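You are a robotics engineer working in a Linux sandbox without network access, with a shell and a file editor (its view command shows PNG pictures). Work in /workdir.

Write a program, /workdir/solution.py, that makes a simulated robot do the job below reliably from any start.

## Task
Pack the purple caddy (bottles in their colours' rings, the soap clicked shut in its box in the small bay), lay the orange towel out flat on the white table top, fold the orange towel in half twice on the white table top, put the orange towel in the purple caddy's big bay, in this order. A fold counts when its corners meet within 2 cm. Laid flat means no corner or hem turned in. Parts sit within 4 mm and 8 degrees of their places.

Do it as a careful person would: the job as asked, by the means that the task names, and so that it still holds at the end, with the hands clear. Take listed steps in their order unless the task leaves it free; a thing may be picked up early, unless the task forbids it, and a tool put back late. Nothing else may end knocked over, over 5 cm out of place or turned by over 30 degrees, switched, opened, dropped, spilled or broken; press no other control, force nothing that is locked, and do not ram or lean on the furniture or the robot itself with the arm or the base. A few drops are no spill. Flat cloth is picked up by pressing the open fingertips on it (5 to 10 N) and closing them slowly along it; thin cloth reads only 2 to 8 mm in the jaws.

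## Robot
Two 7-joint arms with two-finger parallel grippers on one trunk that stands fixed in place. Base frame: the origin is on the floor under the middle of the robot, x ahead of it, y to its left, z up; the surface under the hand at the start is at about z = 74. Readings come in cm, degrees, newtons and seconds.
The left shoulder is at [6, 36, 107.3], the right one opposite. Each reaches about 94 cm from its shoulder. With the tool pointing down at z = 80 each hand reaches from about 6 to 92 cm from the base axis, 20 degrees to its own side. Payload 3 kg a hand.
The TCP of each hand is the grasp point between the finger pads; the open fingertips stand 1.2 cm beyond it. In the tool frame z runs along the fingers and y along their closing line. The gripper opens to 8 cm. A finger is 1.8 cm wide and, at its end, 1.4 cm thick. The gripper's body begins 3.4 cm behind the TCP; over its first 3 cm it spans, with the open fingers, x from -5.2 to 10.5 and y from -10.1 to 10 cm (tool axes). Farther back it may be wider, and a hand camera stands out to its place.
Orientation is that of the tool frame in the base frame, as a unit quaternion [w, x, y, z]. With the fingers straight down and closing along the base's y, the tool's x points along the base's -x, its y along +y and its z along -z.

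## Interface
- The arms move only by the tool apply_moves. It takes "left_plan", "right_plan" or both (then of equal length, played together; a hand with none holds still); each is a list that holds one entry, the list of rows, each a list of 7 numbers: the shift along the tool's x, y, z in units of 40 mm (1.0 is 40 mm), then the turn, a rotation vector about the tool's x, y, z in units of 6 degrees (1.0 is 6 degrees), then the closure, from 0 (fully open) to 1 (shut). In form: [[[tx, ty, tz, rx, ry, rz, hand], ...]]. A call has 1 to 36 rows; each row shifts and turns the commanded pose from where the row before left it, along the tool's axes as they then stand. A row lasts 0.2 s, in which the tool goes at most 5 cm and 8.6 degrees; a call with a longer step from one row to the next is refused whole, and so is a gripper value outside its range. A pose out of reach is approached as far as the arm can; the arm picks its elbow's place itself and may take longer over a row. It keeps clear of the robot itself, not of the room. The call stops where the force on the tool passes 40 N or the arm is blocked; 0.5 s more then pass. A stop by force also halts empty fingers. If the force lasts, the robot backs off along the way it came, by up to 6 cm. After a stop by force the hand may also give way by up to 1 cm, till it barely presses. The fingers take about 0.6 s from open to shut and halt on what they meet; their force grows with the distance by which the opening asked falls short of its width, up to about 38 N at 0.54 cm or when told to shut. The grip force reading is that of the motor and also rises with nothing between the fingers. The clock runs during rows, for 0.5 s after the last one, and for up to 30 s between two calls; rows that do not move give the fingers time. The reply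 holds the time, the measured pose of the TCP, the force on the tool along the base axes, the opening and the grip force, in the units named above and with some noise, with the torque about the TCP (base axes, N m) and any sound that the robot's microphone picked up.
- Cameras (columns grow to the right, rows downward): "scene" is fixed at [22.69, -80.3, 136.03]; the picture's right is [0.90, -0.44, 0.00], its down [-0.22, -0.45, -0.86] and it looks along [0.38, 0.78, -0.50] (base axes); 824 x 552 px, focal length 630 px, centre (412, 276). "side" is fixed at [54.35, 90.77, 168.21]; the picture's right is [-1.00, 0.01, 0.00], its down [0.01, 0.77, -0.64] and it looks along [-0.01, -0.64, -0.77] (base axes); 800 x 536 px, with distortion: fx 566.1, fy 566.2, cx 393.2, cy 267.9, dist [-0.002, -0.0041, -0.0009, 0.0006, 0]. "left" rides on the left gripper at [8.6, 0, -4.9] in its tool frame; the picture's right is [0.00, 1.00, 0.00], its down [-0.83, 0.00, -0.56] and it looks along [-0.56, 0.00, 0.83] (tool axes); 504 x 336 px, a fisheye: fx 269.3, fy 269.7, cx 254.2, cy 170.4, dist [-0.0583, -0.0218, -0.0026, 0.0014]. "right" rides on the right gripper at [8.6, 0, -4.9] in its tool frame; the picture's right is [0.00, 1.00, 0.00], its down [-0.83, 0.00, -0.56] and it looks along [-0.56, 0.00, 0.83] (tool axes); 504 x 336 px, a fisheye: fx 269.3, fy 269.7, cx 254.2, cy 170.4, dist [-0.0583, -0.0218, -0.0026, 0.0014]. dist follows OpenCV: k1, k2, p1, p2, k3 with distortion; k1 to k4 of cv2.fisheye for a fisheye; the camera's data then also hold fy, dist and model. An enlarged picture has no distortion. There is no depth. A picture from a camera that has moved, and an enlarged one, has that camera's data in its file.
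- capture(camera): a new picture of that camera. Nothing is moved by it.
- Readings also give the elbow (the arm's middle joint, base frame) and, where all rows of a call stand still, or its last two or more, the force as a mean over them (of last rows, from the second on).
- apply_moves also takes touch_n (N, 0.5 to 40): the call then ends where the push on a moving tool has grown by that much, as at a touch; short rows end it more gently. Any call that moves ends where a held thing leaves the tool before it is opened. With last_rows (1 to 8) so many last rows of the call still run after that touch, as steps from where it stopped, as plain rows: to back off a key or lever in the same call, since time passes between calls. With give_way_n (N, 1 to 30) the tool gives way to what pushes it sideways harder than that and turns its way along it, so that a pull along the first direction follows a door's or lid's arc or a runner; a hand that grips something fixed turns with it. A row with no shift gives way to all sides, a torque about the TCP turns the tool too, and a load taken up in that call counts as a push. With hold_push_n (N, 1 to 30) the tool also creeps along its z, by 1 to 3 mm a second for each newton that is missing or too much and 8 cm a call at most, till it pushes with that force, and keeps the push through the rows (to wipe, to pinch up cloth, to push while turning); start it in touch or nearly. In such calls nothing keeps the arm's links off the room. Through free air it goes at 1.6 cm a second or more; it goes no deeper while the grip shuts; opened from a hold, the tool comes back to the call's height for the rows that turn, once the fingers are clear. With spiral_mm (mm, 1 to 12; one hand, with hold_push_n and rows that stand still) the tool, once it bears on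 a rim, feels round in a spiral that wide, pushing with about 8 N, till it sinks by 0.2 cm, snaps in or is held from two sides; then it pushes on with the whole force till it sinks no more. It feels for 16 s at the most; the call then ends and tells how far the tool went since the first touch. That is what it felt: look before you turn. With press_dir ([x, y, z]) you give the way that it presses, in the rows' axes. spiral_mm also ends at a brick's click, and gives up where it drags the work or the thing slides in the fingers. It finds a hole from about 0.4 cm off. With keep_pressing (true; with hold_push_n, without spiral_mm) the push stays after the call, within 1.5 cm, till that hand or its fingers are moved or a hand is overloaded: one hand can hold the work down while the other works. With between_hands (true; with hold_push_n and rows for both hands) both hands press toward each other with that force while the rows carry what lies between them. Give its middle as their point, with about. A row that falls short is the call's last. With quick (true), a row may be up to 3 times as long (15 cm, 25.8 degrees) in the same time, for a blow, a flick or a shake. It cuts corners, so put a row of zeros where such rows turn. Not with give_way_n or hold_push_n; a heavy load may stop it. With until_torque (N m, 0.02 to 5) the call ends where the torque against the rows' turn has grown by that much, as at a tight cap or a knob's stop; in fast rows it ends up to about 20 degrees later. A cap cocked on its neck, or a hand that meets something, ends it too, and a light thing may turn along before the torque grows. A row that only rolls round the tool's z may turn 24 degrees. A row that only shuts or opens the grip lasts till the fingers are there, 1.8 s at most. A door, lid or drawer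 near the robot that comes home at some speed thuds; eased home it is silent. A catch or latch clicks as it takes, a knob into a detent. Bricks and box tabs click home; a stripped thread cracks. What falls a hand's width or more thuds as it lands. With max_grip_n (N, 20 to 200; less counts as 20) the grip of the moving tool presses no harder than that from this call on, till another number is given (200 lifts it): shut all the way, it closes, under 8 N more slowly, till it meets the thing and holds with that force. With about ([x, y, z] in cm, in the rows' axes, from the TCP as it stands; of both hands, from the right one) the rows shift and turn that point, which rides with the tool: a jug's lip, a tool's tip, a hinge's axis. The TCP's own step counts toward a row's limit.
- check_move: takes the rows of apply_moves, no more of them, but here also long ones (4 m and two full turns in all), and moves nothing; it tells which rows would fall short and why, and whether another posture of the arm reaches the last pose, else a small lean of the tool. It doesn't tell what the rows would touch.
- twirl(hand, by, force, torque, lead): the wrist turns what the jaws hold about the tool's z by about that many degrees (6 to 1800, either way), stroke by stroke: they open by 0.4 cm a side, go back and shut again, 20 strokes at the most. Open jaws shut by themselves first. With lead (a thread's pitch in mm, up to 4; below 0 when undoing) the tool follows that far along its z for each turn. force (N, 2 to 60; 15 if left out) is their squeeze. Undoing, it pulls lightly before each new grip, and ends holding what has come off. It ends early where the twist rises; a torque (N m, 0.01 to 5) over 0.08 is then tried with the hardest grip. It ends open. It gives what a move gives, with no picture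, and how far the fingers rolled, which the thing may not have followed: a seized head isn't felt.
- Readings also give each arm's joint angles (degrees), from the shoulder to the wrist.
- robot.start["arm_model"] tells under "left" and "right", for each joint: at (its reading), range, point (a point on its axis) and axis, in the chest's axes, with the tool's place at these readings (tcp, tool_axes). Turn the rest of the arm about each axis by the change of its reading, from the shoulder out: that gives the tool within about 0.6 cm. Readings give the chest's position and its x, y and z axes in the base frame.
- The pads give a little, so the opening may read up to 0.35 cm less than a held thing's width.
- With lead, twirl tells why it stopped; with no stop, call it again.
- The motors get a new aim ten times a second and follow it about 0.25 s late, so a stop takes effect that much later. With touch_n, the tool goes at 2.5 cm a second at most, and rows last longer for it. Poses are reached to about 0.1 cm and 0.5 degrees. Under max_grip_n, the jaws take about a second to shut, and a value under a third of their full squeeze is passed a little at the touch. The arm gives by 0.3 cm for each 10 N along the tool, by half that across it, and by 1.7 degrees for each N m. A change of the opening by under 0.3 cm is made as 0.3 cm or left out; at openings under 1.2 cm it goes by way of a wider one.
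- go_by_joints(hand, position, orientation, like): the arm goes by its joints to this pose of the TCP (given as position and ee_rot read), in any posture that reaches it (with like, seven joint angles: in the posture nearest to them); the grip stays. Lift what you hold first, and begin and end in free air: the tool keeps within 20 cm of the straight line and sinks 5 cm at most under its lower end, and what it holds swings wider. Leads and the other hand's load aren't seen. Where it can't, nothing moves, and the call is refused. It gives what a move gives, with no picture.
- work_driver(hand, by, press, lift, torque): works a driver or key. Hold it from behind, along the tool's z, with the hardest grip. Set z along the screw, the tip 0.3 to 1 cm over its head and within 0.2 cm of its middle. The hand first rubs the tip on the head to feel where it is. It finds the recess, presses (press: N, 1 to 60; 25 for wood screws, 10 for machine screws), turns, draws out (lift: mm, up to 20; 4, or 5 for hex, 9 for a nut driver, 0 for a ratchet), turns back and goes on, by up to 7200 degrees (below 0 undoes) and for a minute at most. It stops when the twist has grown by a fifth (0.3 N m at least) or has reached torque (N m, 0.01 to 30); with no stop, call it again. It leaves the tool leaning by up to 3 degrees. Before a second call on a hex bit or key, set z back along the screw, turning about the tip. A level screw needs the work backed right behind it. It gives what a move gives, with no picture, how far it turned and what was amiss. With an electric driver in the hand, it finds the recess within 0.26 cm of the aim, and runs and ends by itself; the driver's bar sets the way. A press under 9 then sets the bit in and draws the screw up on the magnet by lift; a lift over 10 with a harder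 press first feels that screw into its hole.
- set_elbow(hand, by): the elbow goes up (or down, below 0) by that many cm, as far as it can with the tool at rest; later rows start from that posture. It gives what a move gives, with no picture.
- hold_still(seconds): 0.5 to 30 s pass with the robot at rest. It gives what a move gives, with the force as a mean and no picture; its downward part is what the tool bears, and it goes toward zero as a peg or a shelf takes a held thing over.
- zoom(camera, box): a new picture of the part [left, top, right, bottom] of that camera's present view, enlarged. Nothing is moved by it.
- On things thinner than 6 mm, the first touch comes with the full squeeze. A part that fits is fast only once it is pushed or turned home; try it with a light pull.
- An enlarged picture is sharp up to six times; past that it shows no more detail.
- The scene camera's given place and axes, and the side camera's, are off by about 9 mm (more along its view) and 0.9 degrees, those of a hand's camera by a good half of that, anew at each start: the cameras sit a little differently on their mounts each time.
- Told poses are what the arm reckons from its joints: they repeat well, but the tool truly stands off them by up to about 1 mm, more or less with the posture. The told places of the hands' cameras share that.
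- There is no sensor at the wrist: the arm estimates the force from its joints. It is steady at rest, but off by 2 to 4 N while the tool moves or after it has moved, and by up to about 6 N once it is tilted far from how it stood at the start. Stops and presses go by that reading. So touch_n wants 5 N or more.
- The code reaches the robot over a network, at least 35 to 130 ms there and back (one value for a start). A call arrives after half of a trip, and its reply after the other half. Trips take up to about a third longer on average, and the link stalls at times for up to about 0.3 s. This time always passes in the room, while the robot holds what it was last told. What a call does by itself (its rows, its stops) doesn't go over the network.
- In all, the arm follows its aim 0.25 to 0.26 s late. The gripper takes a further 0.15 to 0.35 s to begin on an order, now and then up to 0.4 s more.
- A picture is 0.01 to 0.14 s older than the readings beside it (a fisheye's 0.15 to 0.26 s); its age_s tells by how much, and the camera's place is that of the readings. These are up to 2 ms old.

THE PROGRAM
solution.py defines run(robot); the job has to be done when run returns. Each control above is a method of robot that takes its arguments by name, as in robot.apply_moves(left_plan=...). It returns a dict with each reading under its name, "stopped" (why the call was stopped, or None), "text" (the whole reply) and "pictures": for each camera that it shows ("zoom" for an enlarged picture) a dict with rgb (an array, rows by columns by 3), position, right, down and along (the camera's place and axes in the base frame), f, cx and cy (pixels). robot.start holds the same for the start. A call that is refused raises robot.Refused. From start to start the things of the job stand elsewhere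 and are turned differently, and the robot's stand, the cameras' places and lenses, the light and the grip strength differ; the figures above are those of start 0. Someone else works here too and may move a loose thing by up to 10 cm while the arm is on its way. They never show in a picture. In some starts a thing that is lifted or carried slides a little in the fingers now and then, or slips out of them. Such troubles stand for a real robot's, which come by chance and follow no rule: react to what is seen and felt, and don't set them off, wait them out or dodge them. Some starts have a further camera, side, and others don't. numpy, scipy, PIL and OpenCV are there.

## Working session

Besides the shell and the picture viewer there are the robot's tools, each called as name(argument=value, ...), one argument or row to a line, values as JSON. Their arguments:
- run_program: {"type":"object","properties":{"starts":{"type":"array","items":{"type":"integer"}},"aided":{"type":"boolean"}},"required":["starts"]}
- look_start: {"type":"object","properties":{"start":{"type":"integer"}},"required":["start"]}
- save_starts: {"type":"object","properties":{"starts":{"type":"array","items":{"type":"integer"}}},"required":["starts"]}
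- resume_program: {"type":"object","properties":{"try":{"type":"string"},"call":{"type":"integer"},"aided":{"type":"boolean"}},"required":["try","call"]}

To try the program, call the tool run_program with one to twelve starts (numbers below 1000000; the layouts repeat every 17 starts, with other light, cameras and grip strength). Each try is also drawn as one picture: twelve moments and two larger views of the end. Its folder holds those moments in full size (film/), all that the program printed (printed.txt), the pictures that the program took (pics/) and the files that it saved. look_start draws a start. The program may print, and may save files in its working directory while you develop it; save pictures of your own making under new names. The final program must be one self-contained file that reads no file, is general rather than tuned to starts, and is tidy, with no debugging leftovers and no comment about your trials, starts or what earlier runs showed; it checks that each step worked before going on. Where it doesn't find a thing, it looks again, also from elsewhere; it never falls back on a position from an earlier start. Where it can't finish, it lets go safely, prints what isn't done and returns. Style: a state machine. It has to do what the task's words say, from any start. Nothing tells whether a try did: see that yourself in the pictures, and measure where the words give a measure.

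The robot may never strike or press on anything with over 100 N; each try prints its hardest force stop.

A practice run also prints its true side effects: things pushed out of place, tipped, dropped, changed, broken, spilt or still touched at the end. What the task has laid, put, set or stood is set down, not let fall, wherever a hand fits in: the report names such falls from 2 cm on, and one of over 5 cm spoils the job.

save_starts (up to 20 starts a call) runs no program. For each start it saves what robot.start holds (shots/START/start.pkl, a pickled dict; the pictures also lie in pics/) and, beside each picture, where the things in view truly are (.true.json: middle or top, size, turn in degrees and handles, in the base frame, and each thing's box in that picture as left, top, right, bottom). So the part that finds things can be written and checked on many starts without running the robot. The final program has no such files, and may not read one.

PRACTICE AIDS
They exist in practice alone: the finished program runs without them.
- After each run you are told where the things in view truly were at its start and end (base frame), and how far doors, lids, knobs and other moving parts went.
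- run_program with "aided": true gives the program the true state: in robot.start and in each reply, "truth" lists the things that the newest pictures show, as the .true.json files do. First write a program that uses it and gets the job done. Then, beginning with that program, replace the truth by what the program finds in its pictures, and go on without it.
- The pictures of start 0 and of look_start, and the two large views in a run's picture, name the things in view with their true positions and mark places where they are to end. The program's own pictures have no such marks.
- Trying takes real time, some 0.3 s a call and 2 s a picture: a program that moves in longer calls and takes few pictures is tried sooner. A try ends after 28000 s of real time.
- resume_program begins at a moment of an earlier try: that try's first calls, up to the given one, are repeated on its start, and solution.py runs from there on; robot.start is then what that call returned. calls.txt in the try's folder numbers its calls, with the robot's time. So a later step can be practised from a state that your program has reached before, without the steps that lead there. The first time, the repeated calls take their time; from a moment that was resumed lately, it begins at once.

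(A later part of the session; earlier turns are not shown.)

```bash
cd /workdir; ls runs | tail -30; ls runs/118_start100 runs/118_start100/film; grep -n "SETBACK\|STATE\|free fit" runs/118_start100/log.txt | cut -c1-220 | head -40; cat runs/118_start100/printed.txt | tail -20
```

```text
112_start82
112_start83
112_start85
112_start86
112_start88
112_start90
112_start91
112_start92
112_start93
116_start10
117_start10
118_start100
118_start101
118_start102
118_start104
118_start105
118_start210
118_start94
118_start95
118_start96
118_start97
118_start98
118_start99
119_start10
120_start10
121_start10
122_start10
123_start10
124_start10
125_start10
runs/118_start100:
calls.txt
film
film.png
log.txt
pics
printed.txt
solution.py

runs/118_start100/film:
00_0s.png
01_37s.png
02_81s.png
03_112s.png
04_163s.png
05_228s.png
06_318s.png
07_448s.png
08_621s.png
09_727s.png
10_850s.png
11_980s.png
1:[   0] STATE LOOK_ROUND 0.0
13:[  62] STATE PACK_BOTTLE 71.8
25:[  95] STATE PACK_BOTTLE 120.7
37:[ 121] STATE PACK_SOAP 157.1
43:[ 136] SETBACK Setback('the left hand did not get to [54.2 28.1 82.6]: stopped in row 12 (left hand): the held thing left the tool; the commanded pose is now the measured one') 183.3 l [54.0, 27.89, 82.76] F[-0.4, -0.
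44:[ 136] STATE REVIEW_TABLE 183.3
51:[ 174]    free fit soap [57.84, 25.77, 77.25] [0.56, -0.07, 0.83] 0.05
52:[ 174] STATE PACK_SOAP 244.2
53:[ 174] SETBACK TypeError("'NoneType' object is not subscriptable") 244.2 l [57.7, 24.31, 94.97] F[-1.5, 0.1, 1.9] w7.99 J[22, 6, -9, 130, 2, 43, -168] r [18.3, -70.18, 110.05] F[-1.4, -0.2, 0.1] w7.97 J[-75, -35, 4, 1
54:[ 174] SETBACK Traceback (most recent call last):
91:[ 174] STATE REVIEW_TABLE 244.2
98:[ 208]    free fit soap [57.84, 25.78, 77.28] [0.56, -0.09, 0.82] 0.04
99:[ 208] STATE PACK_SOAP 302.9
100:[ 208] SETBACK TypeError("'NoneType' object is not subscriptable") 302.9 l [57.61, 24.43, 94.93] F[-1.0, 1.3, 0.6] w7.99 J[-2, 7, 15, 130, -2, 44, -165] r [18.04, -70.07, 110.01] F[-1.4, 0.6, 1.5] w7.97 J[-24, -46, -
101:[ 208] SETBACK Traceback (most recent call last):
138:[ 208] STATE REVIEW_TABLE 302.9
145:[ 242]    free fit soap [57.85, 25.79, 77.3] [0.56, -0.08, 0.82] 0.04
146:[ 242] STATE PACK_SOAP 356.4
147:[ 242] SETBACK TypeError("'NoneType' object is not subscriptable") 356.4 l [57.65, 24.57, 94.94] F[-1.0, 1.1, 1.7] w7.99 J[-36, 10, 49, 130, -10, 44, -160] r [18.12, -70.08, 110.01] F[-0.7, 0.0, 0.4] w7.97 J[-26, -44
148:[ 242] SETBACK Traceback (most recent call last):
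185:[ 242] STATE REVIEW_TABLE 356.4
192:[ 278]    free fit soap [57.84, 25.81, 77.23] [0.53, -0.14, 0.84] 0.04
193:[ 278] STATE PACK_SOAP 415.8
194:[ 278] SETBACK TypeError("'NoneType' object is not subscriptable") 415.8 l [58.34, 24.83, 94.95] F[-0.8, 0.6, 1.9] w7.99 J[-1, 7, 14, 129, -2, 44, -165] r [18.17, -70.09, 110.02] F[-1.4, 0.3, 0.4] w7.97 J[-30, -43, -
195:[ 278] SETBACK Traceback (most recent call last):
232:[ 278] STATE REVIEW_TABLE 415.8
239:[ 311]    free fit soap [57.86, 25.8, 77.26] [0.54, -0.14, 0.83] 0.04
240:[ 311] STATE PACK_SOAP 470.2
241:[ 311] SETBACK TypeError("'NoneType' object is not subscriptable") 470.2 l [58.25, 24.78, 94.95] F[-0.4, 1.7, 0.7] w7.99 J[-32, 10, 44, 129, -10, 45, -160] r [18.31, -70.04, 110.06] F[-0.6, 0.2, 0.7] w7.97 J[-33, -41
242:[ 311] SETBACK Traceback (most recent call last):
279:[ 311] STATE REVIEW_TABLE 470.2
286:[ 384]    free fit soap [57.84, 25.8, 77.24] [0.55, -0.11, 0.83] 0.04
287:[ 384] STATE PACK_SOAP 530.0
288:[ 384] SETBACK TypeError("'NoneType' object is not subscriptable") 530.0 l [58.27, 24.7, 95.0] F[-1.4, 0.4, 1.7] w7.99 J[-2, 7, 14, 129, -3, 44, -165] r [18.28, -70.17, 110.07] F[-0.4, 0.0, 1.1] w7.97 J[-36, -40, -29
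289:[ 384] SETBACK Traceback (most recent call last):
326:[ 384] STATE REVIEW_TABLE 530.0
333:[ 426]    free fit soap [57.84, 25.8, 77.27] [0.55, -0.11, 0.82] 0.04
334:[ 426] STATE PACK_SOAP 583.2
335:[ 426] SETBACK TypeError("'NoneType' object is not subscriptable") 583.2 l [58.26, 24.66, 94.93] F[-1.7, 1.1, 1.6] w7.99 J[-32, 10, 44, 129, -10, 44, -160] r [18.35, -70.19, 110.11] F[-1.2, 1.3, 0.6] w7.97 J[-39, -39
336:[ 426] SETBACK Traceback (most recent call last):
PACK_SOAP: the left hand did not get to [54.2 28.1 82.6]: stopped in row 12 (left hand): the held thing left the tool; the commanded pose is now the measured one
PACK_SOAP: 'NoneType' object is not subscriptable
PACK_SOAP: 'NoneType' object is not subscriptable
PACK_SOAP: 'NoneType' object is not subscriptable
PACK_SOAP: 'NoneType' object is not subscriptable
PACK_SOAP: 'NoneType' object is not subscriptable
PACK_SOAP: 'NoneType' object is not subscriptable
PACK_SOAP: 'NoneType' object is not subscriptable
PACK_SOAP: 'NoneType' object is not subscriptable
PACK_SOAP: 'NoneType' object is not subscriptable
PACK_SOAP: 'NoneType' object is not subscriptable
PACK_SOAP: 'NoneType' object is not subscriptable
PACK_SOAP: 'NoneType' object is not subscriptable
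PACK_SOAP: 'NoneType' object is not subscriptable
PACK_SOAP: 'NoneType' object is not subscriptable
Not done: packing the caddy, laying the towel flat, folding it twice, putting it in the big bay.
```

```bash
cd /workdir; grep -n "SETBACK\|STATE" runs/118_start95/log.txt | cut -c1-160 | head -70; ls runs/118_start95 | head -80 | tr '\n' ' '; cat dev/core.py
```

```text
1:[   0] STATE LOOK_ROUND 0.0
13:[  65] STATE PACK_BOTTLE 78.2
25:[ 105] STATE PACK_BOTTLE 129.3
39:[ 143] STATE PACK_SOAP 172.3
54:[ 166] STATE PUT_LID_ON 201.3
64:[ 203] STATE CLICK_LID 247.7
67:[ 209] STATE PACK_BOX 255.3
75:[ 245] STATE CHECK_CADDY 298.0
82:[ 263] STATE JUDGE_TOWEL 324.9
85:[ 272] STATE SPREAD 338.7
90:[ 296] STATE SPREAD 362.1
95:[ 404] STATE SPREAD 406.1
108:[ 571] STATE SPREAD 483.3
113:[ 680] STATE SPREAD 524.7
129:[ 866] STATE SPREAD 617.9
133:[ 912] STATE JUDGE_TOWEL 641.1
136:[ 918] STATE SMOOTH 648.9
141:[ 977] STATE JUDGE_TOWEL 693.8
144:[ 983] STATE FOLD 701.7
159:[1056] STATE JUDGE_TOWEL 746.4
162:[1065] STATE FOLD 757.2
180:[1141] SETBACK Setback("the towel's corners do not meet") 813.1 l [47.35, -15.36, 90.1] F[-0.1, -0.9, -0.5] w7.94 J[45, 31, 7, 102, -5, 48, 55] r [32.03, -4
181:[1141] STATE REGAIN_TOWEL 813.1
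182:[1146] STATE JUDGE_TOWEL 820.6
185:[1153] STATE SPREAD 828.4
190:[1184] STATE SPREAD 850.1
195:[1268] STATE SPREAD 891.0
197:[1299] STATE SPREAD 900.9
202:[1384] STATE SPREAD 939.6
204:[1410] STATE SPREAD 949.9
209:[1514] STATE SPREAD 990.2
211:[1545] STATE SPREAD 1001.0
216:[1629] STATE SPREAD 1039.4
218:[1656] STATE SPREAD 1050.2
223:[1748] STATE SPREAD 1094.3
232:[1843] STATE SPREAD 1140.0
236:[1892] STATE JUDGE_TOWEL 1163.5
239:[1899] STATE SMOOTH 1171.2
244:[1949] STATE JUDGE_TOWEL 1216.5
247:[1956] STATE FOLD 1224.4
262:[2031] STATE JUDGE_TOWEL 1271.3
265:[2038] STATE FOLD 1281.0
283:[2105] STATE JUDGE_TOWEL 1336.5
286:[2111] STATE STOW 1344.0
297:[2208] STATE CHECK_BAY 1390.8
calls.txt film film.png hang66.png log.txt pics printed.txt solution.py t01_over.png t02_over.png t03_close.png t04_close.png t05_close.png t06_over.png t07_close.png t08_over.png t09_close.png t10_close.png t11_over.png t12_close.png t13_over.png t14_close.png t15_over.png t16_over.png t17_close.png t18_close.png t19_close.png t20_close.png t21_over.png t22_over.png t23_close.png t24_close.png t25_close.png t26_close.png t27_over.png t28_over.png t29_close.png t30_close.png t31_close.png t32_over.png t33_over.png t34_close.png t35_close.png t36_close.png t37_close.png t38_close.png t39_close.png t40_close.png t41_close.png t42_close.png t43_close.png t44_close.png t45_over.png t46_close.png t47_over.png t48_over.png t49_close.png t50_close.png t51_close.png t52_close.png t53_over.png t54_over.png t55_close.png t56_close.png t57_close.png t58_close.png t59_over.png t60_over.png t61_close.png t62_close.png t63_close.png t64_over.png t65_over.png t66_close.png t67_over.png world.pkl """Pack the caddy, then spread, fold and stow the towel.

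Lengths are in cm and angles in degrees, in the robot's base frame.
"""
from dataclasses import dataclass, field, replace
from enum import Enum, auto

import cv2
import numpy as np
from scipy import ndimage
from scipy.optimize import least_squares
from scipy.spatial.transform import Rotation

HANDS = ("left", "right")
SIDE = {"left": 1.0, "right": -1.0}
OTHER = {"left": "right", "right": "left"}
SHOULDER = {h: np.array([6.0, 36.0 * SIDE[h], 107.3]) for h in HANDS}
TABLE_Z = 74.0
TIP = 1.2                    # the fingertips stand this far beyond the TCP
FINGER = 1.4                 # and are this thick
FULL_OPENING = 8.0
UP = np.array([0.0, 0.0, 1.0])
FINGERS_DOWN = np.diag([-1.0, 1.0, -1.0])


class Setback(Exception):
    """A step did not work; the state machine looks again and goes on from there."""


# ---------------------------------------------------------------- geometry

def unit(v):
    v = np.asarray(v, float)
    return v / max(np.linalg.norm(v), 1e-9)


def norm(v):
    return float(np.linalg.norm(v))


def heading(v):
    return float(np.degrees(np.arctan2(v[1], v[0])))


def direction(angle):
    return np.array([np.cos(np.radians(angle)), np.sin(np.radians(angle))])


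def wrap(angle, period=360.0):
    return (angle + period / 2) % period - period / 2


def at(xy, z):
    return np.array([xy[0], xy[1], z], float)


def turn(rotvec):
    return Rotation.from_rotvec(np.asarray(rotvec, float), degrees=True).as_matrix()


def turn_z(angle):
    return turn([0.0, 0.0, angle])


@dataclass(frozen=True)
class Pose:
    """A tool pose: place, turn about the vertical, and the way the fingertips lean."""
    p: np.ndarray
    yaw: float = 0.0
    lean: np.ndarray = field(default_factory=lambda: np.zeros(2))

    @property
    def R(self):
        return turn([self.lean[1], -self.lean[0], 0.0]) @ turn_z(self.yaw) @ FINGERS_DOWN

    @staticmethod
    def of(p, R):
        z = R[:, 2]
        lean = unit(z[:2]) * np.degrees(np.arctan2(norm(z[:2]), -z[2]))
        level = turn([lean[1], -lean[0], 0.0]).T @ R
        return Pose(np.array(p, float), heading(-level[:, 0]), lean)

    def moved(self, shift):
        return replace(self, p=self.p + shift)

    def raised(self, height):
        return self.moved(UP * height)

    def at_height(self, z):
        return replace(self, p=at(self.p, z))

    def spun(self, angle):
        return Pose(self.p, self.yaw + angle, turn_z(angle)[:2, :2] @ self.lean)

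    def toward(self, other, s):
        return Pose(self.p + s * (other.p - self.p), self.yaw + s * (other.yaw - self.yaw),
                    self.lean + s * (other.lean - self.lean))


def wrist_roll(hand, pose):
    """The tool's turn, counted from the middle of the last joint's range."""
    middle = heading(pose.p - 20.7 * pose.R[:, 2] - SHOULDER[hand]) - 45.0 * SIDE[hand]
    return wrap(pose.yaw - middle), middle


def unwound(hand, pose):
    roll, middle = wrist_roll(hand, pose)
    return replace(pose, yaw=middle + roll)


def reach_margin(hand, pose):
    """How easily the arm takes this pose, in cm; below zero it does not."""
    z = pose.R[:, 2]
    back = SHOULDER[hand] - (pose.p - 20.7 * z)
    along = back @ z
    span = np.hypot(norm(back - along * z) - 8.8, along)
    across_trunk = -SIDE[hand] * heading(-back)
    return min(70.5 - span, (span - 14.0) / 3.0, (68.0 - across_trunk) / 2.0, (160.0 - abs(wrist_roll(hand, pose)[0])) / 3.0)


def leaned_out(hand, p, yaw, least=2.0):
    """A pose at p for carrying cloth: fingers down, or leaned away from the shoulder to get there."""
    away = unit((np.asarray(p) - SHOULDER[hand])[:2])
    poses = [Pose(np.array(p, float), yaw, away * angle) for angle in range(0, 50, 5)]
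    return next((q for q in poses if reach_margin(hand, q) >= least), poses[-1])


# ------------------------------------------------------------------- robot

class Arm:
    """The joints of one arm, after the model that the robot gives of itself."""

    def __init__(self, hand, model, chest):
        self.hand, self.rest, self.limits = hand, np.array(model["at"]), np.array(model["range"])
        self.axes = np.array([unit(axis) for axis in model["axis"]])
        self.points = np.array(model["point"] + [model["tcp"]]) + chest
        self.tool = Rotation.from_matrix(np.array(model["tool_axes"]).T).as_matrix()

    def forward(self, joints):
        """The tool's place and axes, and their rates with the joints."""
        R, axes, points = np.eye(3), [], [self.points[0]]
        turns = turn(self.axes * (joints - self.rest)[:, None])
        for axis, step, link in zip(self.axes, turns, np.diff(self.points, axis=0)):
            axes.append(R @ axis)
            R = R @ step
            points.append(points[-1] + R @ link)
        rates = np.cross(axes, points[-1] - np.array(points[:-1]))
        return points[-1], R @ self.tool, np.hstack([rates / 30.0, axes]).T

    def posture(self, pose):
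        """Joint angles for this pose with the elbow up and the arm as little twisted as can be."""
        pose, side = unwound(self.hand, pose), SIDE[self.hand]
        azimuth = heading(pose.p - 20.7 * pose.R[:, 2] - SHOULDER[self.hand])
        joints = np.array([-side * azimuth, 20.0, 0.0, 110.0, 0.0, 50.0, side * (pose.yaw - azimuth)])
        twist = np.diag([0.0, 0.0, 0.01, 0.0, 0.01, 0.0, 0.0])
        for _ in range(25):
            p, R, rates = self.forward(joints)
            error = np.r_[(pose.p - p) / 30.0, Rotation.from_matrix(pose.R @ R.T).as_rotvec()]
            change = np.linalg.lstsq(np.vstack([rates, twist, 0.02 * np.eye(7)]),
                                     np.r_[error, -twist @ np.radians(joints), np.zeros(7)], rcond=None)[0]
            joints = joints + np.degrees(change) * min(1.0, 0.4 / max(abs(change).max(), 1e-9))
        return joints


class Rig:
    """The two arms, driven by poses instead of rows."""

    def __init__(self, robot):
        self.robot = robot
        self.state = dict(robot.start)
        self.opening = {h: FULL_OPENING if self.width(h) > 1.5 else 0.0 for h in HANDS}
        self.aim = {h: self.pose(h) for h in HANDS}
        self.sounds = ""
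        self.mounts = {h: np.zeros(6) for h in HANDS}
        self.arms = {h: Arm(h, robot.start["arm_model"][h], robot.start["chest position"]) for h in HANDS}

    def pose(self, hand):
        w, x, y, z = self.state[hand + "_ee_rot"]
        R = Rotation.from_quat([x, y, z, w]).as_matrix()
        return unwound(hand, Pose.of(self.state[hand + "_position"], R))

    def width(self, hand):
        return self.state[hand + "_gripper_width"]

    def joints(self, hand):
        return np.array(self.state[hand + "_joint angles"])

    def force(self, hand):
        return np.array(self.state[hand + "_force"])

    def heard_click(self):
        return "snap" in self.sounds or "click" in self.sounds

    def note(self, reply):
        self.state.update(reply)
        self.sounds += " ".join(line for line in reply["text"].lower().splitlines() if line.startswith("heard"))
        return reply

    def row(self, hand, a, b):
        Ra = a.R
        spin = Rotation.from_matrix(Ra.T @ b.R).as_rotvec(degrees=True)
        closure = max(0.0, 1.0 - self.opening[hand] / FULL_OPENING)
        return [float(v) for v in (*(Ra.T @ (b.p - a.p) / 4.0), *(spin / 6.0), closure)]

    def play(self, plans, **options):
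        """Runs the rows; returns why they stopped early, or None."""
        for first in range(0, len(next(iter(plans.values()))), 36):
            rows = {h + "_plan": [plan[first:first + 36]] for h, plan in plans.items()}
            reply = self.note(self.robot.apply_moves(**rows, **options))
            if reply["stopped"]:
                return reply["stopped"]
        return None

    def move(self, paths, step=4.5, **options):
        """Leads each hand through its poses, all hands in step."""
        paths = {h: [unwound(h, q) for q in (path if isinstance(path, list) else [path])]
                 for h, path in paths.items()}
        now = {h: self.aim[h] for h in paths}
        plans = {h: [] for h in paths}
        for k in range(len(next(iter(paths.values())))):
            count = max(max(norm(path[k].p - now[h].p) / step,
                            np.hypot(path[k].yaw - now[h].yaw, norm(path[k].lean - now[h].lean)) / 8.0)
                        for h, path in paths.items())
            count = max(1, int(np.ceil(count)))
            for h, path in paths.items():
                line = [now[h].toward(path[k], i / count) for i in range(count + 1)]
                plans[h] += [self.row(h, a, b) for a, b in zip(line, line[1:])]
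                now[h] = path[k]
        stopped = self.play(plans, **options)
        for h in paths:
            reached = self.pose(h)
            arrived = not stopped and norm(reached.p - now[h].p) < 0.6
            self.aim[h] = now[h] if arrived and "hold_push_n" not in options else reached
        return stopped

    def go(self, paths, step=4.5, **options):
        """A move through free air that has to arrive."""
        goals = {h: path[-1] if isinstance(path, list) else path for h, path in paths.items()}
        for attempt in (paths, goals):
            stopped = self.move(attempt, step, **options)
            if stopped or all(norm(self.pose(h).p - goal.p) < 1.0 for h, goal in goals.items()):
                break
        for h, goal in goals.items():
            if stopped or norm(self.pose(h).p - goal.p) > 1.5:
                raise Setback(f"the {h} hand did not get to {np.round(goal.p, 1)}: {stopped}")

    def untwist(self, hand, tolerance=20.0):
        """Brings the arm, which winds up on its ways, back to its plain posture. Only in free air."""
        pose = self.aim[hand]
        plain = self.arms[hand].posture(pose)
        if abs(plain - self.joints(hand)).max() > tolerance:
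            x, y, z, w = Rotation.from_matrix(pose.R).as_quat()
            try:
                self.note(self.robot.go_by_joints(hand=hand, position=pose.p.tolist(),
                                                  orientation=[w, x, y, z], like=plain.tolist()))
            except self.robot.Refused as refusal:
                print(f"the {hand} arm keeps its posture: {refusal}")

    def settle(self, hand, goal):
        """Takes out what is left between the tool and its goal."""
        for _ in range(2):
            error = goal.p - self.pose(hand).p
            if norm(error) < 0.04:
                break
            self.move({hand: replace(goal, p=self.aim[hand].p + error)})

    def grip(self, openings, rows=1, **options):
        """Drives the jaws to these openings, spread over so many rows."""
        plans = {}
        for h, opening in openings.items():
            steps = np.linspace(self.opening[h] if opening < self.opening[h] else self.width(h),
                                opening, rows + 1)[1:].clip(0.0, FULL_OPENING)
            plans[h] = [[0.0] * 6 + [float(1.0 - w / FULL_OPENING)] for w in steps]
            self.opening[h] = opening
        self.play(plans, **options)

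    def glide(self, hand, poses, openings):
        """Leads the hand through these poses, a row for each, while the jaws take these openings."""
        plan = []
        for pose, opening in zip(poses, openings):
            self.opening[hand] = opening
            plan.append(self.row(hand, self.aim[hand], pose))
            self.aim[hand] = unwound(hand, pose)
        if self.play({hand: plan}):
            self.aim[hand] = self.pose(hand)

    def wait(self, seconds):
        self.note(self.robot.hold_still(seconds=seconds))

    def look(self, hand):
        """A picture from this hand's camera, taken once the arm has come to rest."""
        self.wait(0.5)
        picture = self.note(self.robot.capture(camera=hand))["pictures"][hand]
        return View(picture, self.mounts[hand], self.width(hand))
```

```bash
cd /workdir; ls runs/118_start100/pics | tail -12 | tr '\n' ' '; sed -n 36,52p runs/118_start100/log.txt | cut -c1-260; echo; sed -n 286,304p runs/118_start95/log.txt | cut -c1-330; grep -h "error caddy" runs/118_start95/log.txt; cat mont.py; ls runs/118_start95/film
```

```text
522_left.json 522_left.png 529_right.json 529_right.png 532_right.json 532_right.png 538_left.json 538_left.png 541_left.json 541_left.png 544_left.json 544_left.png [ 121]    shown green bottle [0.99]
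[ 121] STATE PACK_SOAP 157.1
[ 121] take soap left score 5.36 [67.05, 23.55, 77.25] -18.54 [0.0, 0.0] -> [51.25, 28.76, 78.45] -12.18 [0.0, 0.0]
[ 131]    follow soap whole 1.0 misfit 0.03 moved [-0.02, -0.05, 0.0]
[ 131]    error soap before the grip [0.03, 0.1, 0.0] yaw -0.33 true tilt 0 at [67.0, 23.4, 75.7]
[ 134] gripped 180.3 l [67.1, 23.48, 77.3] F[-1.4, 1.1, 1.5] w3.56 J[-12, 43, 24, 108, -29, 35, 11]  None
[ 134]    carry 10 height 5.41
[ 136] SETBACK Setback('the left hand did not get to [54.2 28.1 82.6]: stopped in row 12 (left hand): the held thing left the tool; the commanded pose is now the measured one') 183.3 l [54.0, 27.89, 82.76] F[-0.4, -0.3, 0.5] w0.0 J[-24, 20, 30, 139, -22, 26, 1
[ 136] STATE REVIEW_TABLE 183.3
[ 153]    refit caddy 4 0.06 [-0.06, -0.02, 0.0]
[ 153]    shown soap box [0.0, 0.0, 0.0, 0.0]
[ 154]    refit soap box 4 0.06 [-0.37, 0.13, 0.0]
[ 154]    refit lid 4 0.04 [-0.1, 0.06, 0.0]
[ 154]    shown soap [0.0, 0.0, 0.0, 0.0]
[ 154]    refit soap 4 0.15 [3.87, -1.63, 0.0]
[ 174]    free fit soap [57.84, 25.77, 77.25] [0.56, -0.07, 0.83] 0.05
[ 174] STATE PACK_SOAP 244.2

[2111] STATE STOW 1344.0
[2118]    stripe 2.23 0.65
[2118]    end right [43.39, -26.89] [43.13, -25.93] False
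[2118]    TRUE  [[44.1, -26.8, 74.3], [43.8, -26.9, 74.9], [43.6, -26.7, 75.4], [43.8, -26.0, 76.0]] 0.27 77.8
[2122] pressed [ 49.40773267 -23.26249876  75.88527733] 1358.8 r [49.48, -23.33, 76.07] F[-0.5, -1.2, 3.5] w7.96 J[0, 25, 15, 145, 10, 9, 3] heard: snap None
[2124]    NOW before [[44.1, -26.8, 74.3], [43.9, -26.9, 74.9], [43.6, -26.7, 75.4], [43.8, -25.9, 76.0]] 77.7
[2138] pinched 1365.1 r [49.54, -20.51, 76.23] F[-0.6, -0.8, 5.0] w1.32 J[-31, 35, 42, 144, 19, 6, -14] heard: snap None
[2154]    hangs down to 12.0 0.54
[2171] over the bay 1377.8 r [38.13, -49.26, 105.54] F[-0.4, 0.5, -0.9] w1.14 J[-1, -38, -20, 154, -14, 62, -101] heard: snap None
[2194] in the bay 1385.7 r [58.09, -49.24, 77.64] F[-1.7, -1.7, 2.6] w1.14 J[2, 31, -14, 128, 18, 24, -117] heard: snap None
[2196]    NOW down [[50.9, -41.6, 75.3], [60.6, -52.9, 77.7], [61.0, -52.0, 80.0], [59.7, -55.3, 80.6]] 81.0
[2208] STATE CHECK_BAY 1390.8
[2216]   cloth 67 share 0.24 whole True sides [22.86, 13.12, 22.67, 13.64] gaps [0.96, 0.71, 0.54, 1.04] corners [[42.69, -56.54], [65.48, -54.79], [64.73, -41.69], [42.09, -42.91]] TRUE [0.26, 78.7, [[52.9, -41.5, 74.8], [66.0, -53.7, 74.8], [65.9, -54.2, 75.4], [65.0, -54.8, 75.8]]]
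[2216]    stowed [[-7.04, -5.79], [13.55, 8.06]] [20.59, 13.85] 0.24
[2216]    TRUE stowed [[52.9, -41.5, 74.8], [66.0, -53.7, 74.8], [65.9, -54.2, 75.4], [65.0, -54.8, 75.8]] 0.26 78.7
[  94]    error caddy by ring [-0.21, -0.01, 0.0] yaw -0.16 true tilt 0 at [48.0, -50.0, 76.9]
[ 132]    error caddy by ring [0.14, -0.21, 0.0] yaw -0.16 true tilt 0 at [48.0, -50.0, 76.9]
import sys
from PIL import Image, ImageDraw
out=sys.argv[1]; cols=int(sys.argv[2]); w=int(sys.argv[3]); fs=sys.argv[4:]
ims=[Image.open(f).convert('RGB') for f in fs]
ims=[i.resize((w,int(i.height*w/i.width)),Image.LANCZOS) for i in ims]
rows=[ims[i:i+cols] for i in range(0,len(ims),cols)]
H=sum(max(i.height for i in r) for r in rows)
W=Image.new('RGB',(cols*w,H)); y=0;k=0
for r in rows:
    for c,i in enumerate(r):
        W.paste(i,(c*w,y)); d=ImageDraw.Draw(W); t=fs[k].split('/')[-1][:-4]; d.rectangle([c*w,y,c*w+6*len(t)+4,y+12],fill='black'); d.text((c*w+2,y),t,fill='yellow');k+=1
    y+=max(i.height for i in r)
W.save(out)
00_0s.png
01_55s.png
02_113s.png
03_188s.png
04_295s.png
05_464s.png
06_737s.png
07_798s.png
08_983s.png
09_1216s.png
10_1311s.png
11_1404s.png
```

```bash
cd /workdir; python3 mont.py /tmp/m.png 3 504 runs/118_start100/pics/{538,541,544}_left.png; python3 mont.py /tmp/m2.png 3 560 runs/118_start95/film/{04,05,06,08,10,11}_*.png
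```

```text
(no output)
```

View /tmp/m.png

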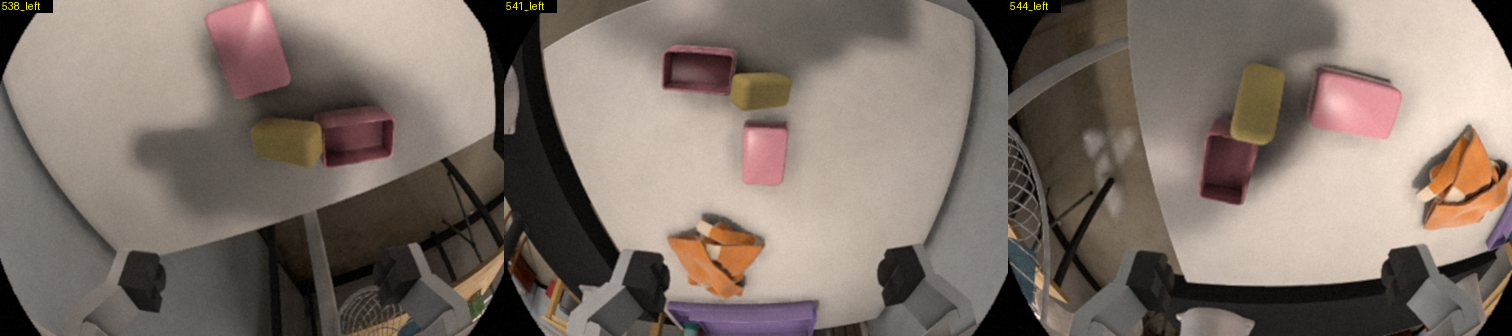

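View /tmp/m2.png

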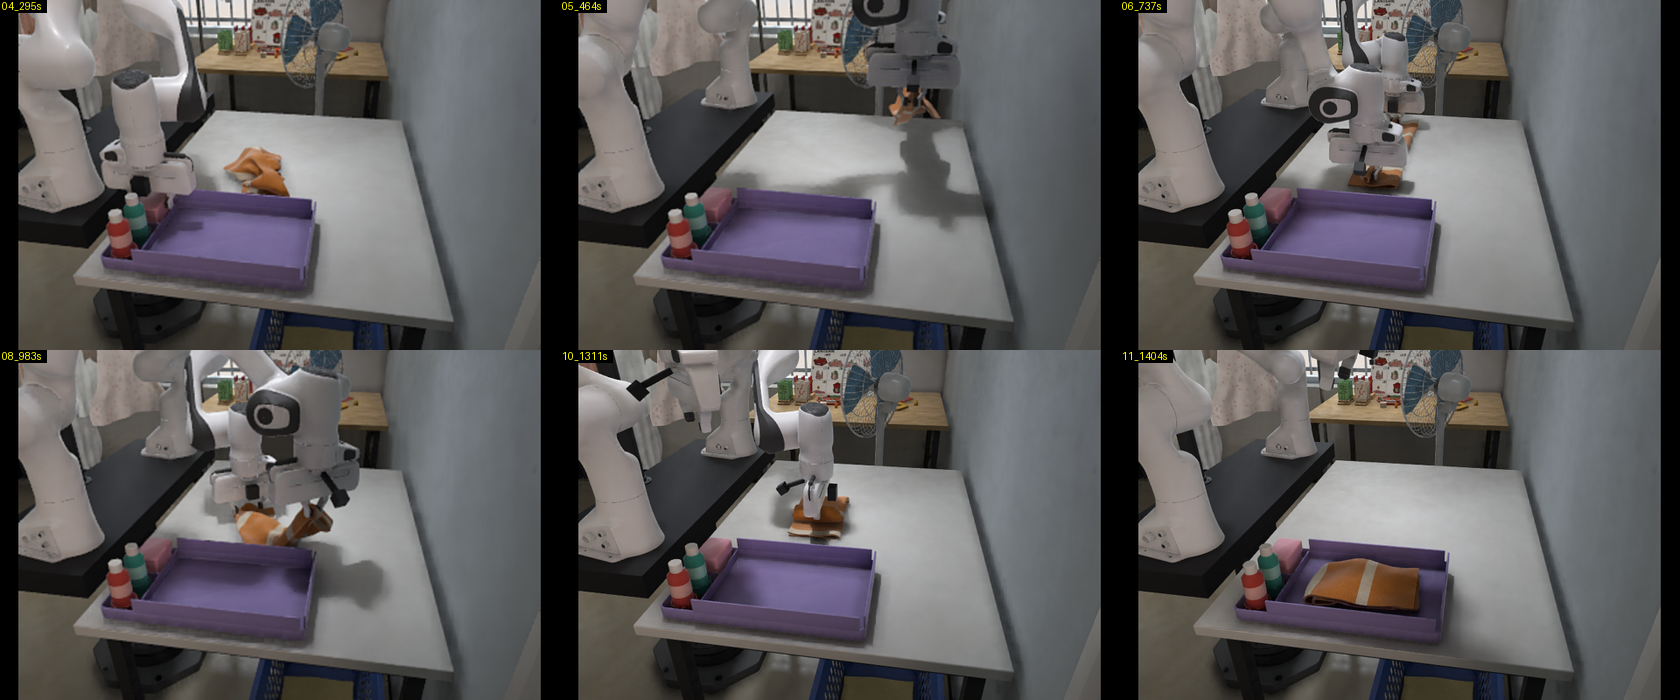

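```bash
cd /workdir; tail -22 runs/118_start95/calls.txt | cut -c1-260; cat f2.py fq.py
```

```text
641 1355.0 s capture
642 1356.6 s apply_moves
643 1358.8 s apply_moves
644 1359.0 s capture
645 1363.5 s apply_moves
646 1365.1 s apply_moves
647 1368.7 s apply_moves
648 1370.2 s apply_moves
649 1371.3 s hold_still
650 1371.5 s capture
651 1376.2 s apply_moves
652 1377.8 s hold_still
653 1383.3 s apply_moves
654 1385.7 s apply_moves
655 1385.9 s capture
656 1388.6 s apply_moves
657 1390.8 s apply_moves
658 1396.2 s apply_moves
659 1400.9 s apply_moves
660 1402.5 s go_by_joints
661 1403.7 s hold_still
662 1403.8 s capture
"""fold 2 and stow statistics from aided logs: f2.py RUN..."""
import sys,re,glob,numpy as np,itertools
arr=lambda l: np.array(eval(re.search(r'(\[\[.*\]\])',l)[1]))
F=[];S=[]
for d in [d for r in sys.argv[1:] for d in sorted(glob.glob(f'runs/{r}_start*'))]:
    state=None;cur=None
    for l in open(d+'/log.txt'):
        l=l[7:].strip()
        if l.startswith('STATE'):
            state=l.split()[1]
            if state in('FOLD','STOW'): cur={'d':d[5:],'ends':[]}; (F if state=='FOLD' else S).append(cur)
        if state=='CHECK_BAY' and l.startswith('TRUE stowed'): cur['final']=arr(l)
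        if state not in('FOLD','STOW'): continue
        if l.startswith('end '): cur['ends'].append(eval(re.findall(r'\[.*?\]',l)[1])+[l.endswith('True')] if 'None' not in l else None)
        if l.startswith('pressed ['): cur['tcp']=np.array([float(x) for x in re.search(r'\[(.*?)\]',l)[1].split()])
        if l.startswith('NOW before'): cur['before']=arr(l)
        if l.startswith('pinched'): cur['w']=re.findall(r' w(\S+)',l)[0]
        if l.startswith('turned over') or l.startswith('in the bay'): cur['land']=np.array(eval(re.search(r'\[.*?\]',l)[0])); cur['w2']=re.findall(r' w(\S+)',l)[0]
        if l.startswith('NOW swept'): cur['after']=arr(l)
        if l.startswith('short'): cur['short']=l.split()[1]
sp=lambda c:max(np.linalg.norm(a[:2]-b[:2]) for a,b in itertools.combinations(c,2))
print('fold 2: D from bottom, top corner; sight error; jaws; landing of (was top, was bottom); short; spread')
for c in sorted([c for c in F if 'before' in c],key=lambda c:c['before'][:,1].max()-c['tcp'][1]):
    b=c['before']; k=np.argsort(b[:,1])[2:]; k=k[np.argsort(b[k,2])]; face=c['tcp'][1]-4.0
    s='%-12s D %.2f %.2f  err %.2f %s w %-4s'%(c['d'],b[k[0],1]-face,b[k[1],1]-face,c['ends'][1][1]-b[k[1],1],'B' if c['ends'][1][2] else '-',c['w'])
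    if 'after' in c: s+=' %-4s lands %.1f %.1f short %s spread %.1f'%(c['w2'],c['land'][1]-c['after'][k[1],1],c['land'][1]-c['after'][k[0],1],c.get('short'),sp(c['after']))
    print(s)
print('stow: D from each layer (bottom up); sight error of top; jaws; final spread')
for c in sorted([c for c in S if 'before' in c],key=lambda c:c['tcp'][1]-c['before'][np.argmin(c['before'][:,2]),1]):
    b=c['before']; k=np.argsort(b[:,2]); face=c['tcp'][1]+4.0
    s='%-12s D %s err %.2f %s w %-4s was %.1f'%(c['d'],np.round(face-b[k,1],1),b[k[3],1]-c['ends'][0][1],'B' if c['ends'][0][2] else '-',c['w'],sp(b))
    if 'final' in c: s+=' %-4s spread %.1f %s'%(c['w2'],sp(c['final']),np.round(c['final'][k[1:],:2]-c['final'][k[0],:2],1).tolist())
    print(s)
import sys,re,numpy as np,itertools
def spread(c): 
    c=np.array(c); return max(np.linalg.norm(a[:2]-b[:2]) for a,b in itertools.combinations(c,2)), max(np.linalg.norm(a-b) for a,b in itertools.combinations(c,2))
for s in sys.argv[2:]:
    print('==',s); state=None; seen=False
    for l in open(f'runs/{sys.argv[1]}_start{s}/log.txt'):
        l=l[7:].strip()
        if l.startswith('STATE'):
            if l.split()[1]!='JUDGE_TOWEL': state=l.split()[1]
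            seen=False
        if state in('FOLD','STOW') and l.startswith('pinched'): print('   ',state,'jaws',re.findall(r' w(\S+)',l),end='')
        if state=='FOLD' and l.startswith('cloth') and not seen and 'TRUE' in l:
            m=re.search(r'share (\S+).*sides (\[.*?\]).*TRUE \[.*?(\[\[.*\]\])\]',l)
            if not m: print(l); continue
            seen=True; c=np.array(eval(m[3]))
            if float(m[1])>0.38:
                o=c[np.argsort(c[:,1])]; r,lf=o[:2],o[2:]
                d=[p[np.argmax(p[:,2])]-p[np.argmin(p[:,2])] for p in (lf,r)]
                print(' strip',m[2],'top-bottom L',np.round(d[0],1),'%.1f'%np.linalg.norm(d[0]),'R',np.round(d[1],1),'%.1f'%np.linalg.norm(d[1]))
            else:
                o=c[np.argsort(c[:,2])]
                print(' packet',m[2],'%.2f %.2f'%spread(c),np.round(o[1:]-o[0],1).tolist())
        if l.startswith('TRUE stowed'):
            c=np.array(eval(re.search(r'(\[\[.*\]\])',l)[1])); o=c[np.argsort(c[:,2])]
            print(' stowed %.2f %.2f'%spread(c),np.round(o[1:]-o[0],1).tolist())
        if l.startswith('stowed'): print(' ',l[l.index(']]')+2:],end='')
```

```bash
cd /workdir; cat dev/cloth.py; cat dev/x_level.py | head -80; cat dev/x_setup.py dev/x_run3.py; cat variants.json
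```

```text
# ------------------------------------------------------------ seeing cloth

TOWEL_LENGTH, TOWEL_WIDTH = 45.7, 27.7
CLOTH_Z = TABLE_Z + 0.4
STRIPE_WIDTH = 2.3            # also that of the pale border along one short hem
STRIPE_TO_END = 10.3          # from the middle of an outer stripe to where the orange ends


@dataclass(frozen=True, eq=False)
class Tip:
    """A point of the towel's outline. `fill` is the cloth's share of a circle round it: a quarter at a flat corner."""
    p: np.ndarray
    inward: np.ndarray
    fill: float

    @property
    def flat(self):
        return 0.21 < self.fill < 0.34


@dataclass(frozen=True, eq=False)
class Sheet:
    """Cloth that lies as a rectangle, or nearly. Its corners go round from near right by far right to near left."""
    corners: np.ndarray

    @property
    def centre(self):
        return self.corners.mean(axis=0)

    @property
    def ahead(self):
        return unit(self.corners[1] + self.corners[2] - 2.0 * self.centre)

    @property
    def left(self):
        return direction(heading(self.ahead) + 90.0)

    @property
    def sides(self):
        """The lengths of the right, far, left and near side."""
        return np.linalg.norm(np.roll(self.corners, -1, axis=0) - self.corners, axis=1)

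    def near(self, hand):
        return self.corners[3 if hand == "left" else 0]

    def far(self, hand):
        return self.corners[2 if hand == "left" else 1]


class Cloth:
    """The towel as one view shows it from above, taken to lie at height z."""

    def __init__(self, view, low, high, z=CLOTH_Z):
        self.chart = chart = Chart(view, low - 3.0, high + 3.0, 0.2, UP * z)
        parts = chart.parts(chart.mask("orange", 0.3), 5.0, 15.0) + [np.zeros_like(chart.seen)]
        on_table = ((chart.xy > low + 0.5) & (chart.xy < high - 0.5)).all(axis=2)
        self.orange = parts[0]
        both = self.orange | self.cream(on_table & chart.seen)
        self.mask = ndimage.binary_fill_holes(~chart.grown(~chart.grown(both, 0.7), 0.7))
        self.border = chart.border(self.mask) if self.mask.any() else np.zeros((0, 2))
        self.share = self.mask.sum() * chart.cell ** 2 / (TOWEL_LENGTH * TOWEL_WIDTH)
        self.whole = not (chart.grown(self.mask, 1.0) & ~chart.seen).any()

    def cream(self, table):
        """The stripes beside the orange: they are a little warmer in colour than the table near them."""
        chart, orange = self.chart, self.orange
        red, _, blue = cv2.split(cv2.GaussianBlur(chart.rgb, (0, 0), 0.2 / chart.cell))
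        warmth = (red - blue) / (red + blue + 1.0)
        beside = chart.grown(orange, 2.5)
        bare = (table & ~beside & (chart.saturation < 0.18)).astype(np.float32)
        total, weight = (cv2.GaussianBlur(image, (0, 0), 2.0 / chart.cell) for image in (warmth * bare, bare))
        cream = table & beside & ~orange & (warmth - total / (weight + 1e-4) > 0.033)
        return chart.grown(~chart.grown(~cream, 0.45), 0.45)

    def slant(self):
        """How the stripes on top run: near 1 from near right to far left, near -1 from near left to far right."""
        inner = ~self.chart.grown(~self.mask, 1.2)
        dx, dy = (change[inner] for change in np.gradient(cv2.GaussianBlur(self.orange.astype(np.float32), (0, 0), 2.0)))
        return float(-2.0 * (dx @ dy) / (dx @ dx + dy @ dy + 1e-6))

    def tips(self):
        """The points that stick out, the sharpest first."""
        chart, found = self.chart, []
        disc = chart.disc(4.0).astype(np.float32)
        fills = cv2.filter2D((self.mask | ~chart.seen).astype(np.float32), -1, disc / disc.sum())[chart.cells(self.border)]
        inside = chart.xy[self.mask]
        for k in np.argsort(fills):
            p = self.border[k]
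            if fills[k] < 0.41 and all(norm(p - tip.p) > 5.0 for tip in found):
                near = inside[np.linalg.norm(inside - p, axis=1) < 5.0]
                found.append(Tip(p, unit(near.mean(axis=0) - p), float(fills[k])))
        return found

    def corner(self, guess, outwards, reach=7.0):
        """Where the two hems meet that face these ways near the guess; None if they don't both show."""
        points = self.border[~self.chart.grown(~self.chart.seen, 0.6)[self.chart.cells(self.border)]]
        offsets = (points - guess) @ np.transpose(outwards)
        hems = [offsets[(offsets[:, 1 - k] > -reach) & (offsets[:, 1 - k] < -1.5) & (offsets[:, k] > offsets[:, 1 - k])
                        & (offsets[:, k] < reach), k] for k in (0, 1)]
        if min(len(hem) for hem in hems) < 8:
            return None
        return guess + np.array([np.median(hem) + self.chart.cell / 2 for hem in hems]) @ outwards

    def bordered(self, outward):
        """Whether the pale border is at the end that faces this way."""
        return (self.chart.xy[self.mask].mean(axis=0) - self.chart.xy[self.orange].mean(axis=0)) @ outward > 0.0

    def end(self, guess, outward, ahead, bordered):
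        """The top layer's near corner at the end that faces this way, as told by the stripe next to it,
        since the border hardly shows on the table. None if there is no such stripe near the guess."""
        chart, axes, hem = self.chart, np.array([outward, ahead]), STRIPE_TO_END + STRIPE_WIDTH * bordered
        out, across = np.moveaxis((chart.xy - guess) @ axes.T, -1, 0)
        beside = across[self.orange & (abs(out + 6.0) < 3.0) & (abs(across) < 4.0)]
        if len(beside) * chart.cell ** 2 < 6.0:
            return None
        near = np.percentile(beside, 1.0)
        stripe = out[chart.seen & ~self.orange & (abs(out + hem + 0.5) < 4.0) & (abs(across - near - 3.5) < 2.0)]
        log('   stripe', len(stripe) * chart.cell ** 2 / 4.0, len(stripe) and stripe.std())  # DBG
        if abs(len(stripe) * chart.cell ** 2 / 4.0 - STRIPE_WIDTH) > 1.0:
            return None
        return guess + np.array([np.median(stripe) + hem, near]) @ axes

    def sheet(self):
        """The four-cornered shape round the towel."""
        *_, angle = cv2.minAreaRect(self.border.astype(np.float32))
        axes = np.array([direction(wrap(angle, 90.0) + quarter) for quarter in (0.0, 90.0)])
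        corners = []
        for signs in ((-1, -1), (1, -1), (1, 1), (-1, 1)):
            outwards = axes * np.array(signs)[:, None]
            corner = self.border[np.argmax(self.border @ outwards.sum(axis=0))]
            for _ in range(2):
                found = self.corner(corner, outwards)
                corner = corner if found is None else found
            corners.append(corner)
        return Sheet(np.array(corners))

    def gap(self, point):
        """How far this point is from the towel's outline."""
        return float(np.linalg.norm(self.border - point, axis=1).min(initial=np.inf))

    def lies_as(self, width, length, short, over, blunt):
        """Whether the towel fills a rectangle of this size: its sides no more than so much short or over,
        and no corner more than so much blunt."""
        sheet = self.sheet()
        excess = sheet.sides - [width, length, width, length]
        return (self.whole and (excess > -np.array(short * 2)).all() and (excess < over * 2).all()
                and max(self.gap(corner) for corner in sheet.corners) < blunt)

def level_cycle(job, V):
    rig, fingers, hand = job.rig, job.fingers, 'right'
    cloth = fingers.overview(CLOTH_Z + 1.0); sheet = cloth.sheet()
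    c = corners_of(rig, 'right'); o = c[np.argsort(c[:, 2])]
    log('CYCLE', V, 'rel', o[1:, :2] - o[0, :2], 'spread', max(norm((a - b)[:2]) for a in c for b in c))
    fingers.travel({"left": fingers.aside("left")})
    left, ahead = sheet.left, sheet.ahead
    W, z = V.get('W', 8.0), V.get('z', 75.75)
    if V['end'] == 'closed':
        end, inward = sheet.near('left') + V.get('across', 6.9) * ahead, -left
    else:
        end, inward = o[3, :2] + V.get('across', 6.5) * ahead, left
    inner = end + (V.get('overlap', 1.5) + W) * inward
    def pose(w, inner=inner, inward=inward, z=z, yaw=heading(ahead)):
        return Pose(at(inner - w / 2 * inward, z), yaw)
    rig.opening[hand] = W
    fingers.travel({hand: pose(W).at_height(HOVER_Z)})
    if 'rise' in V:
        fingers.scoop(hand, o[0, :2] + V.get('across', 6.5) * ahead - V.get('out', 0.5) * left, left, V['rise'], (0.9, 2.5), V['sink'])
        V['overlap'] = -0.5
    else:
        level(job, V, pose, W, hand)
    rest(job, V, hand, W, z, inward, ahead)


def level(job, V, pose, W, hand):
    rig, fingers = job.rig, job.fingers
    rig.go({hand: pose(W).raised(3.5)}); rig.go({hand: pose(W)}, 0.3); rig.wait(0.5)
    st(rig, 'pressed', [hand])
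    ws = np.linspace(W, 1.5, V.get('rows', 17))[1:]
    fingers.holding.append(hand)
    rig.glide(hand, [pose(w) for w in ws], ws)
    st(rig, 'glided', [hand])
    rig.grip({hand: 0.0})
    st(rig, 'pinched', [hand])


def rest(job, V, hand, W, z, inward, ahead):
    rig, fingers = job.rig, job.fingers
    peek(rig, rig.aim[hand].p, 'scooped')
    g = rig.aim[hand].p
    hang = 23.0 - V.get('overlap', 1.5) - W
    peeled = Pose(g + at((hang - 1) * inward, hang + 3), heading(ahead))
    fingers.carry([{hand: pose} for pose in (peeled, peeled.at_height(100.0))], 2.5)
    rig.wait(1.0)
    st(rig, 'hanging', [hand])
    peek(rig, rig.aim[hand].p - UP * 9, 'hanging', 20)
    sign = 1.0 if V['end'] == 'closed' else -1.0
    if V.get('bay'):
        caddy = job.world.caddy; way = direction(wrap(caddy.yaw, 180.0)); z += 0.5
        goal = Pose(at(caddy.place(BIG_BAY)[:2] + 3.0 * way, z), heading(way) - 90.0 * sign)
    else:
        way = np.array([0.0, sign]); goal = Pose(np.array([52.0, fingers.site[1] - 11.0 + sign * 3.0, z]), 0.0)
    path = [goal.moved(at(-a * way, b)) for a, b in ((hang + 3, hang + 9), (hang + 3, hang + 3), (hang - 1, hang + 0.5), (1.0, 2.5), (0.0, 0.0))]
    fingers.carry([{hand: path[0]}], 2.5)
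    rig.wait(1.5)
    fingers.carry([{hand: pose} for pose in path[1:-1]], 1.5)
    rig.move({hand: path[-1].raised(V.get('up', 0.3))}, 0.3)
    st(rig, 'down', [hand])
    peek(rig, rig.aim[hand].p - at(3 * way, 0), 'down', 20)
    spread = np.linspace(0.0, W - rig.width(hand), 15)[1:]
    rig.glide(hand, [rig.aim[hand].moved(at(way, 0) * more / 2) for more in spread], rig.width(hand) + spread)
    st(rig, 'opened', [hand])
    fingers.holding = []
    fingers.lift_off([hand])
    peek(rig, rig.aim[hand].p * [1, 1, 0] + [0, 0, 76] - at(5 * way, 0), 'released', 20)


def run(robot):
    V = variant()
    job = setup(robot, V.get('world', '041_start10'))
    job.fingers.holding = []; job.rig.opening.update(left=8.0, right=8.0)
    for k, W in enumerate(V['cycles']):
        level_cycle(job, W)
    job.fingers.overview()
    c = corners_of(job.rig, 'right'); o = c[np.argsort(c[:, 2])]
    log('FINAL rel', o[1:, :2] - o[0, :2], 'spread', max(norm((a - b)[:2]) for a in c for b in c))

def setup(robot, folder):
    job = Job(robot); rig, world = job.rig, job.world
    rig.mounts, world.low, world.high, p, yaw, world.rings = _pickle.load(open(f'/workdir/runs/{folder}/world.pkl', 'rb'))
    world.caddy = CADDY.standing(p, yaw); world.loose = {}; world.towel = []
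    job.surveyed = job.clicked = job.packed = True
    job.fingers.holding = [h for h in HANDS if rig.opening[h] == 0.0]
    return job

import json as _json
def corners_of(rig, cam='scene'):
    return np.array(truth(rig, cam)['orange towel']['own_corners'])
_Z = [0]
def peek(rig, p, tag, size=16.0):
    v = View(rig.robot.start['pictures']['scene'] if 'scene' in rig.robot.start['pictures'] else rig.robot.capture(camera='scene')['pictures']['scene'])
    px, _ = v.project(np.array(p)); r = size * v.focal[0] / norm(v.p - p)
    z = rig.robot.zoom(camera='scene', box=[int(px[0] - r), int(px[1] - r * .7), int(px[0] + r), int(px[1] + r * .7)])
    _Z[0] += 1
    cv2.imwrite('z%02d.png' % _Z[0], z['pictures']['zoom']['rgb'][..., ::-1])
    t = [t for t in z['truth'] if t['name'] == 'orange towel'][0]['own_corners']
    log(tag, rig.pose('left').p, t)

def variant():
    todo = _json.load(open('/workdir/variants.json'))
    _json.dump(todo[1:], open('/workdir/variants.json', 'w'))
    log('VARIANT', todo[0])
    return todo[0]


def run(robot):
    V = variant()
    globals().update(V.get('set', {}))
    job = setup(robot, V.get('world', '041_start10'))
    job.fingers.holding = []; job.rig.opening.update(left=8.0, right=8.0)
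    job.flat, job.folds, job.smoothings = True, V.get('folds', 1), 1
    global MOST_SETBACKS
    MOST_SETBACKS = 0
    job.folding.bordered, job.folding.short = V.get('bordered', True), V.get('short', 0.53)
    job.run(State.JUDGE_TOWEL)
[]
```

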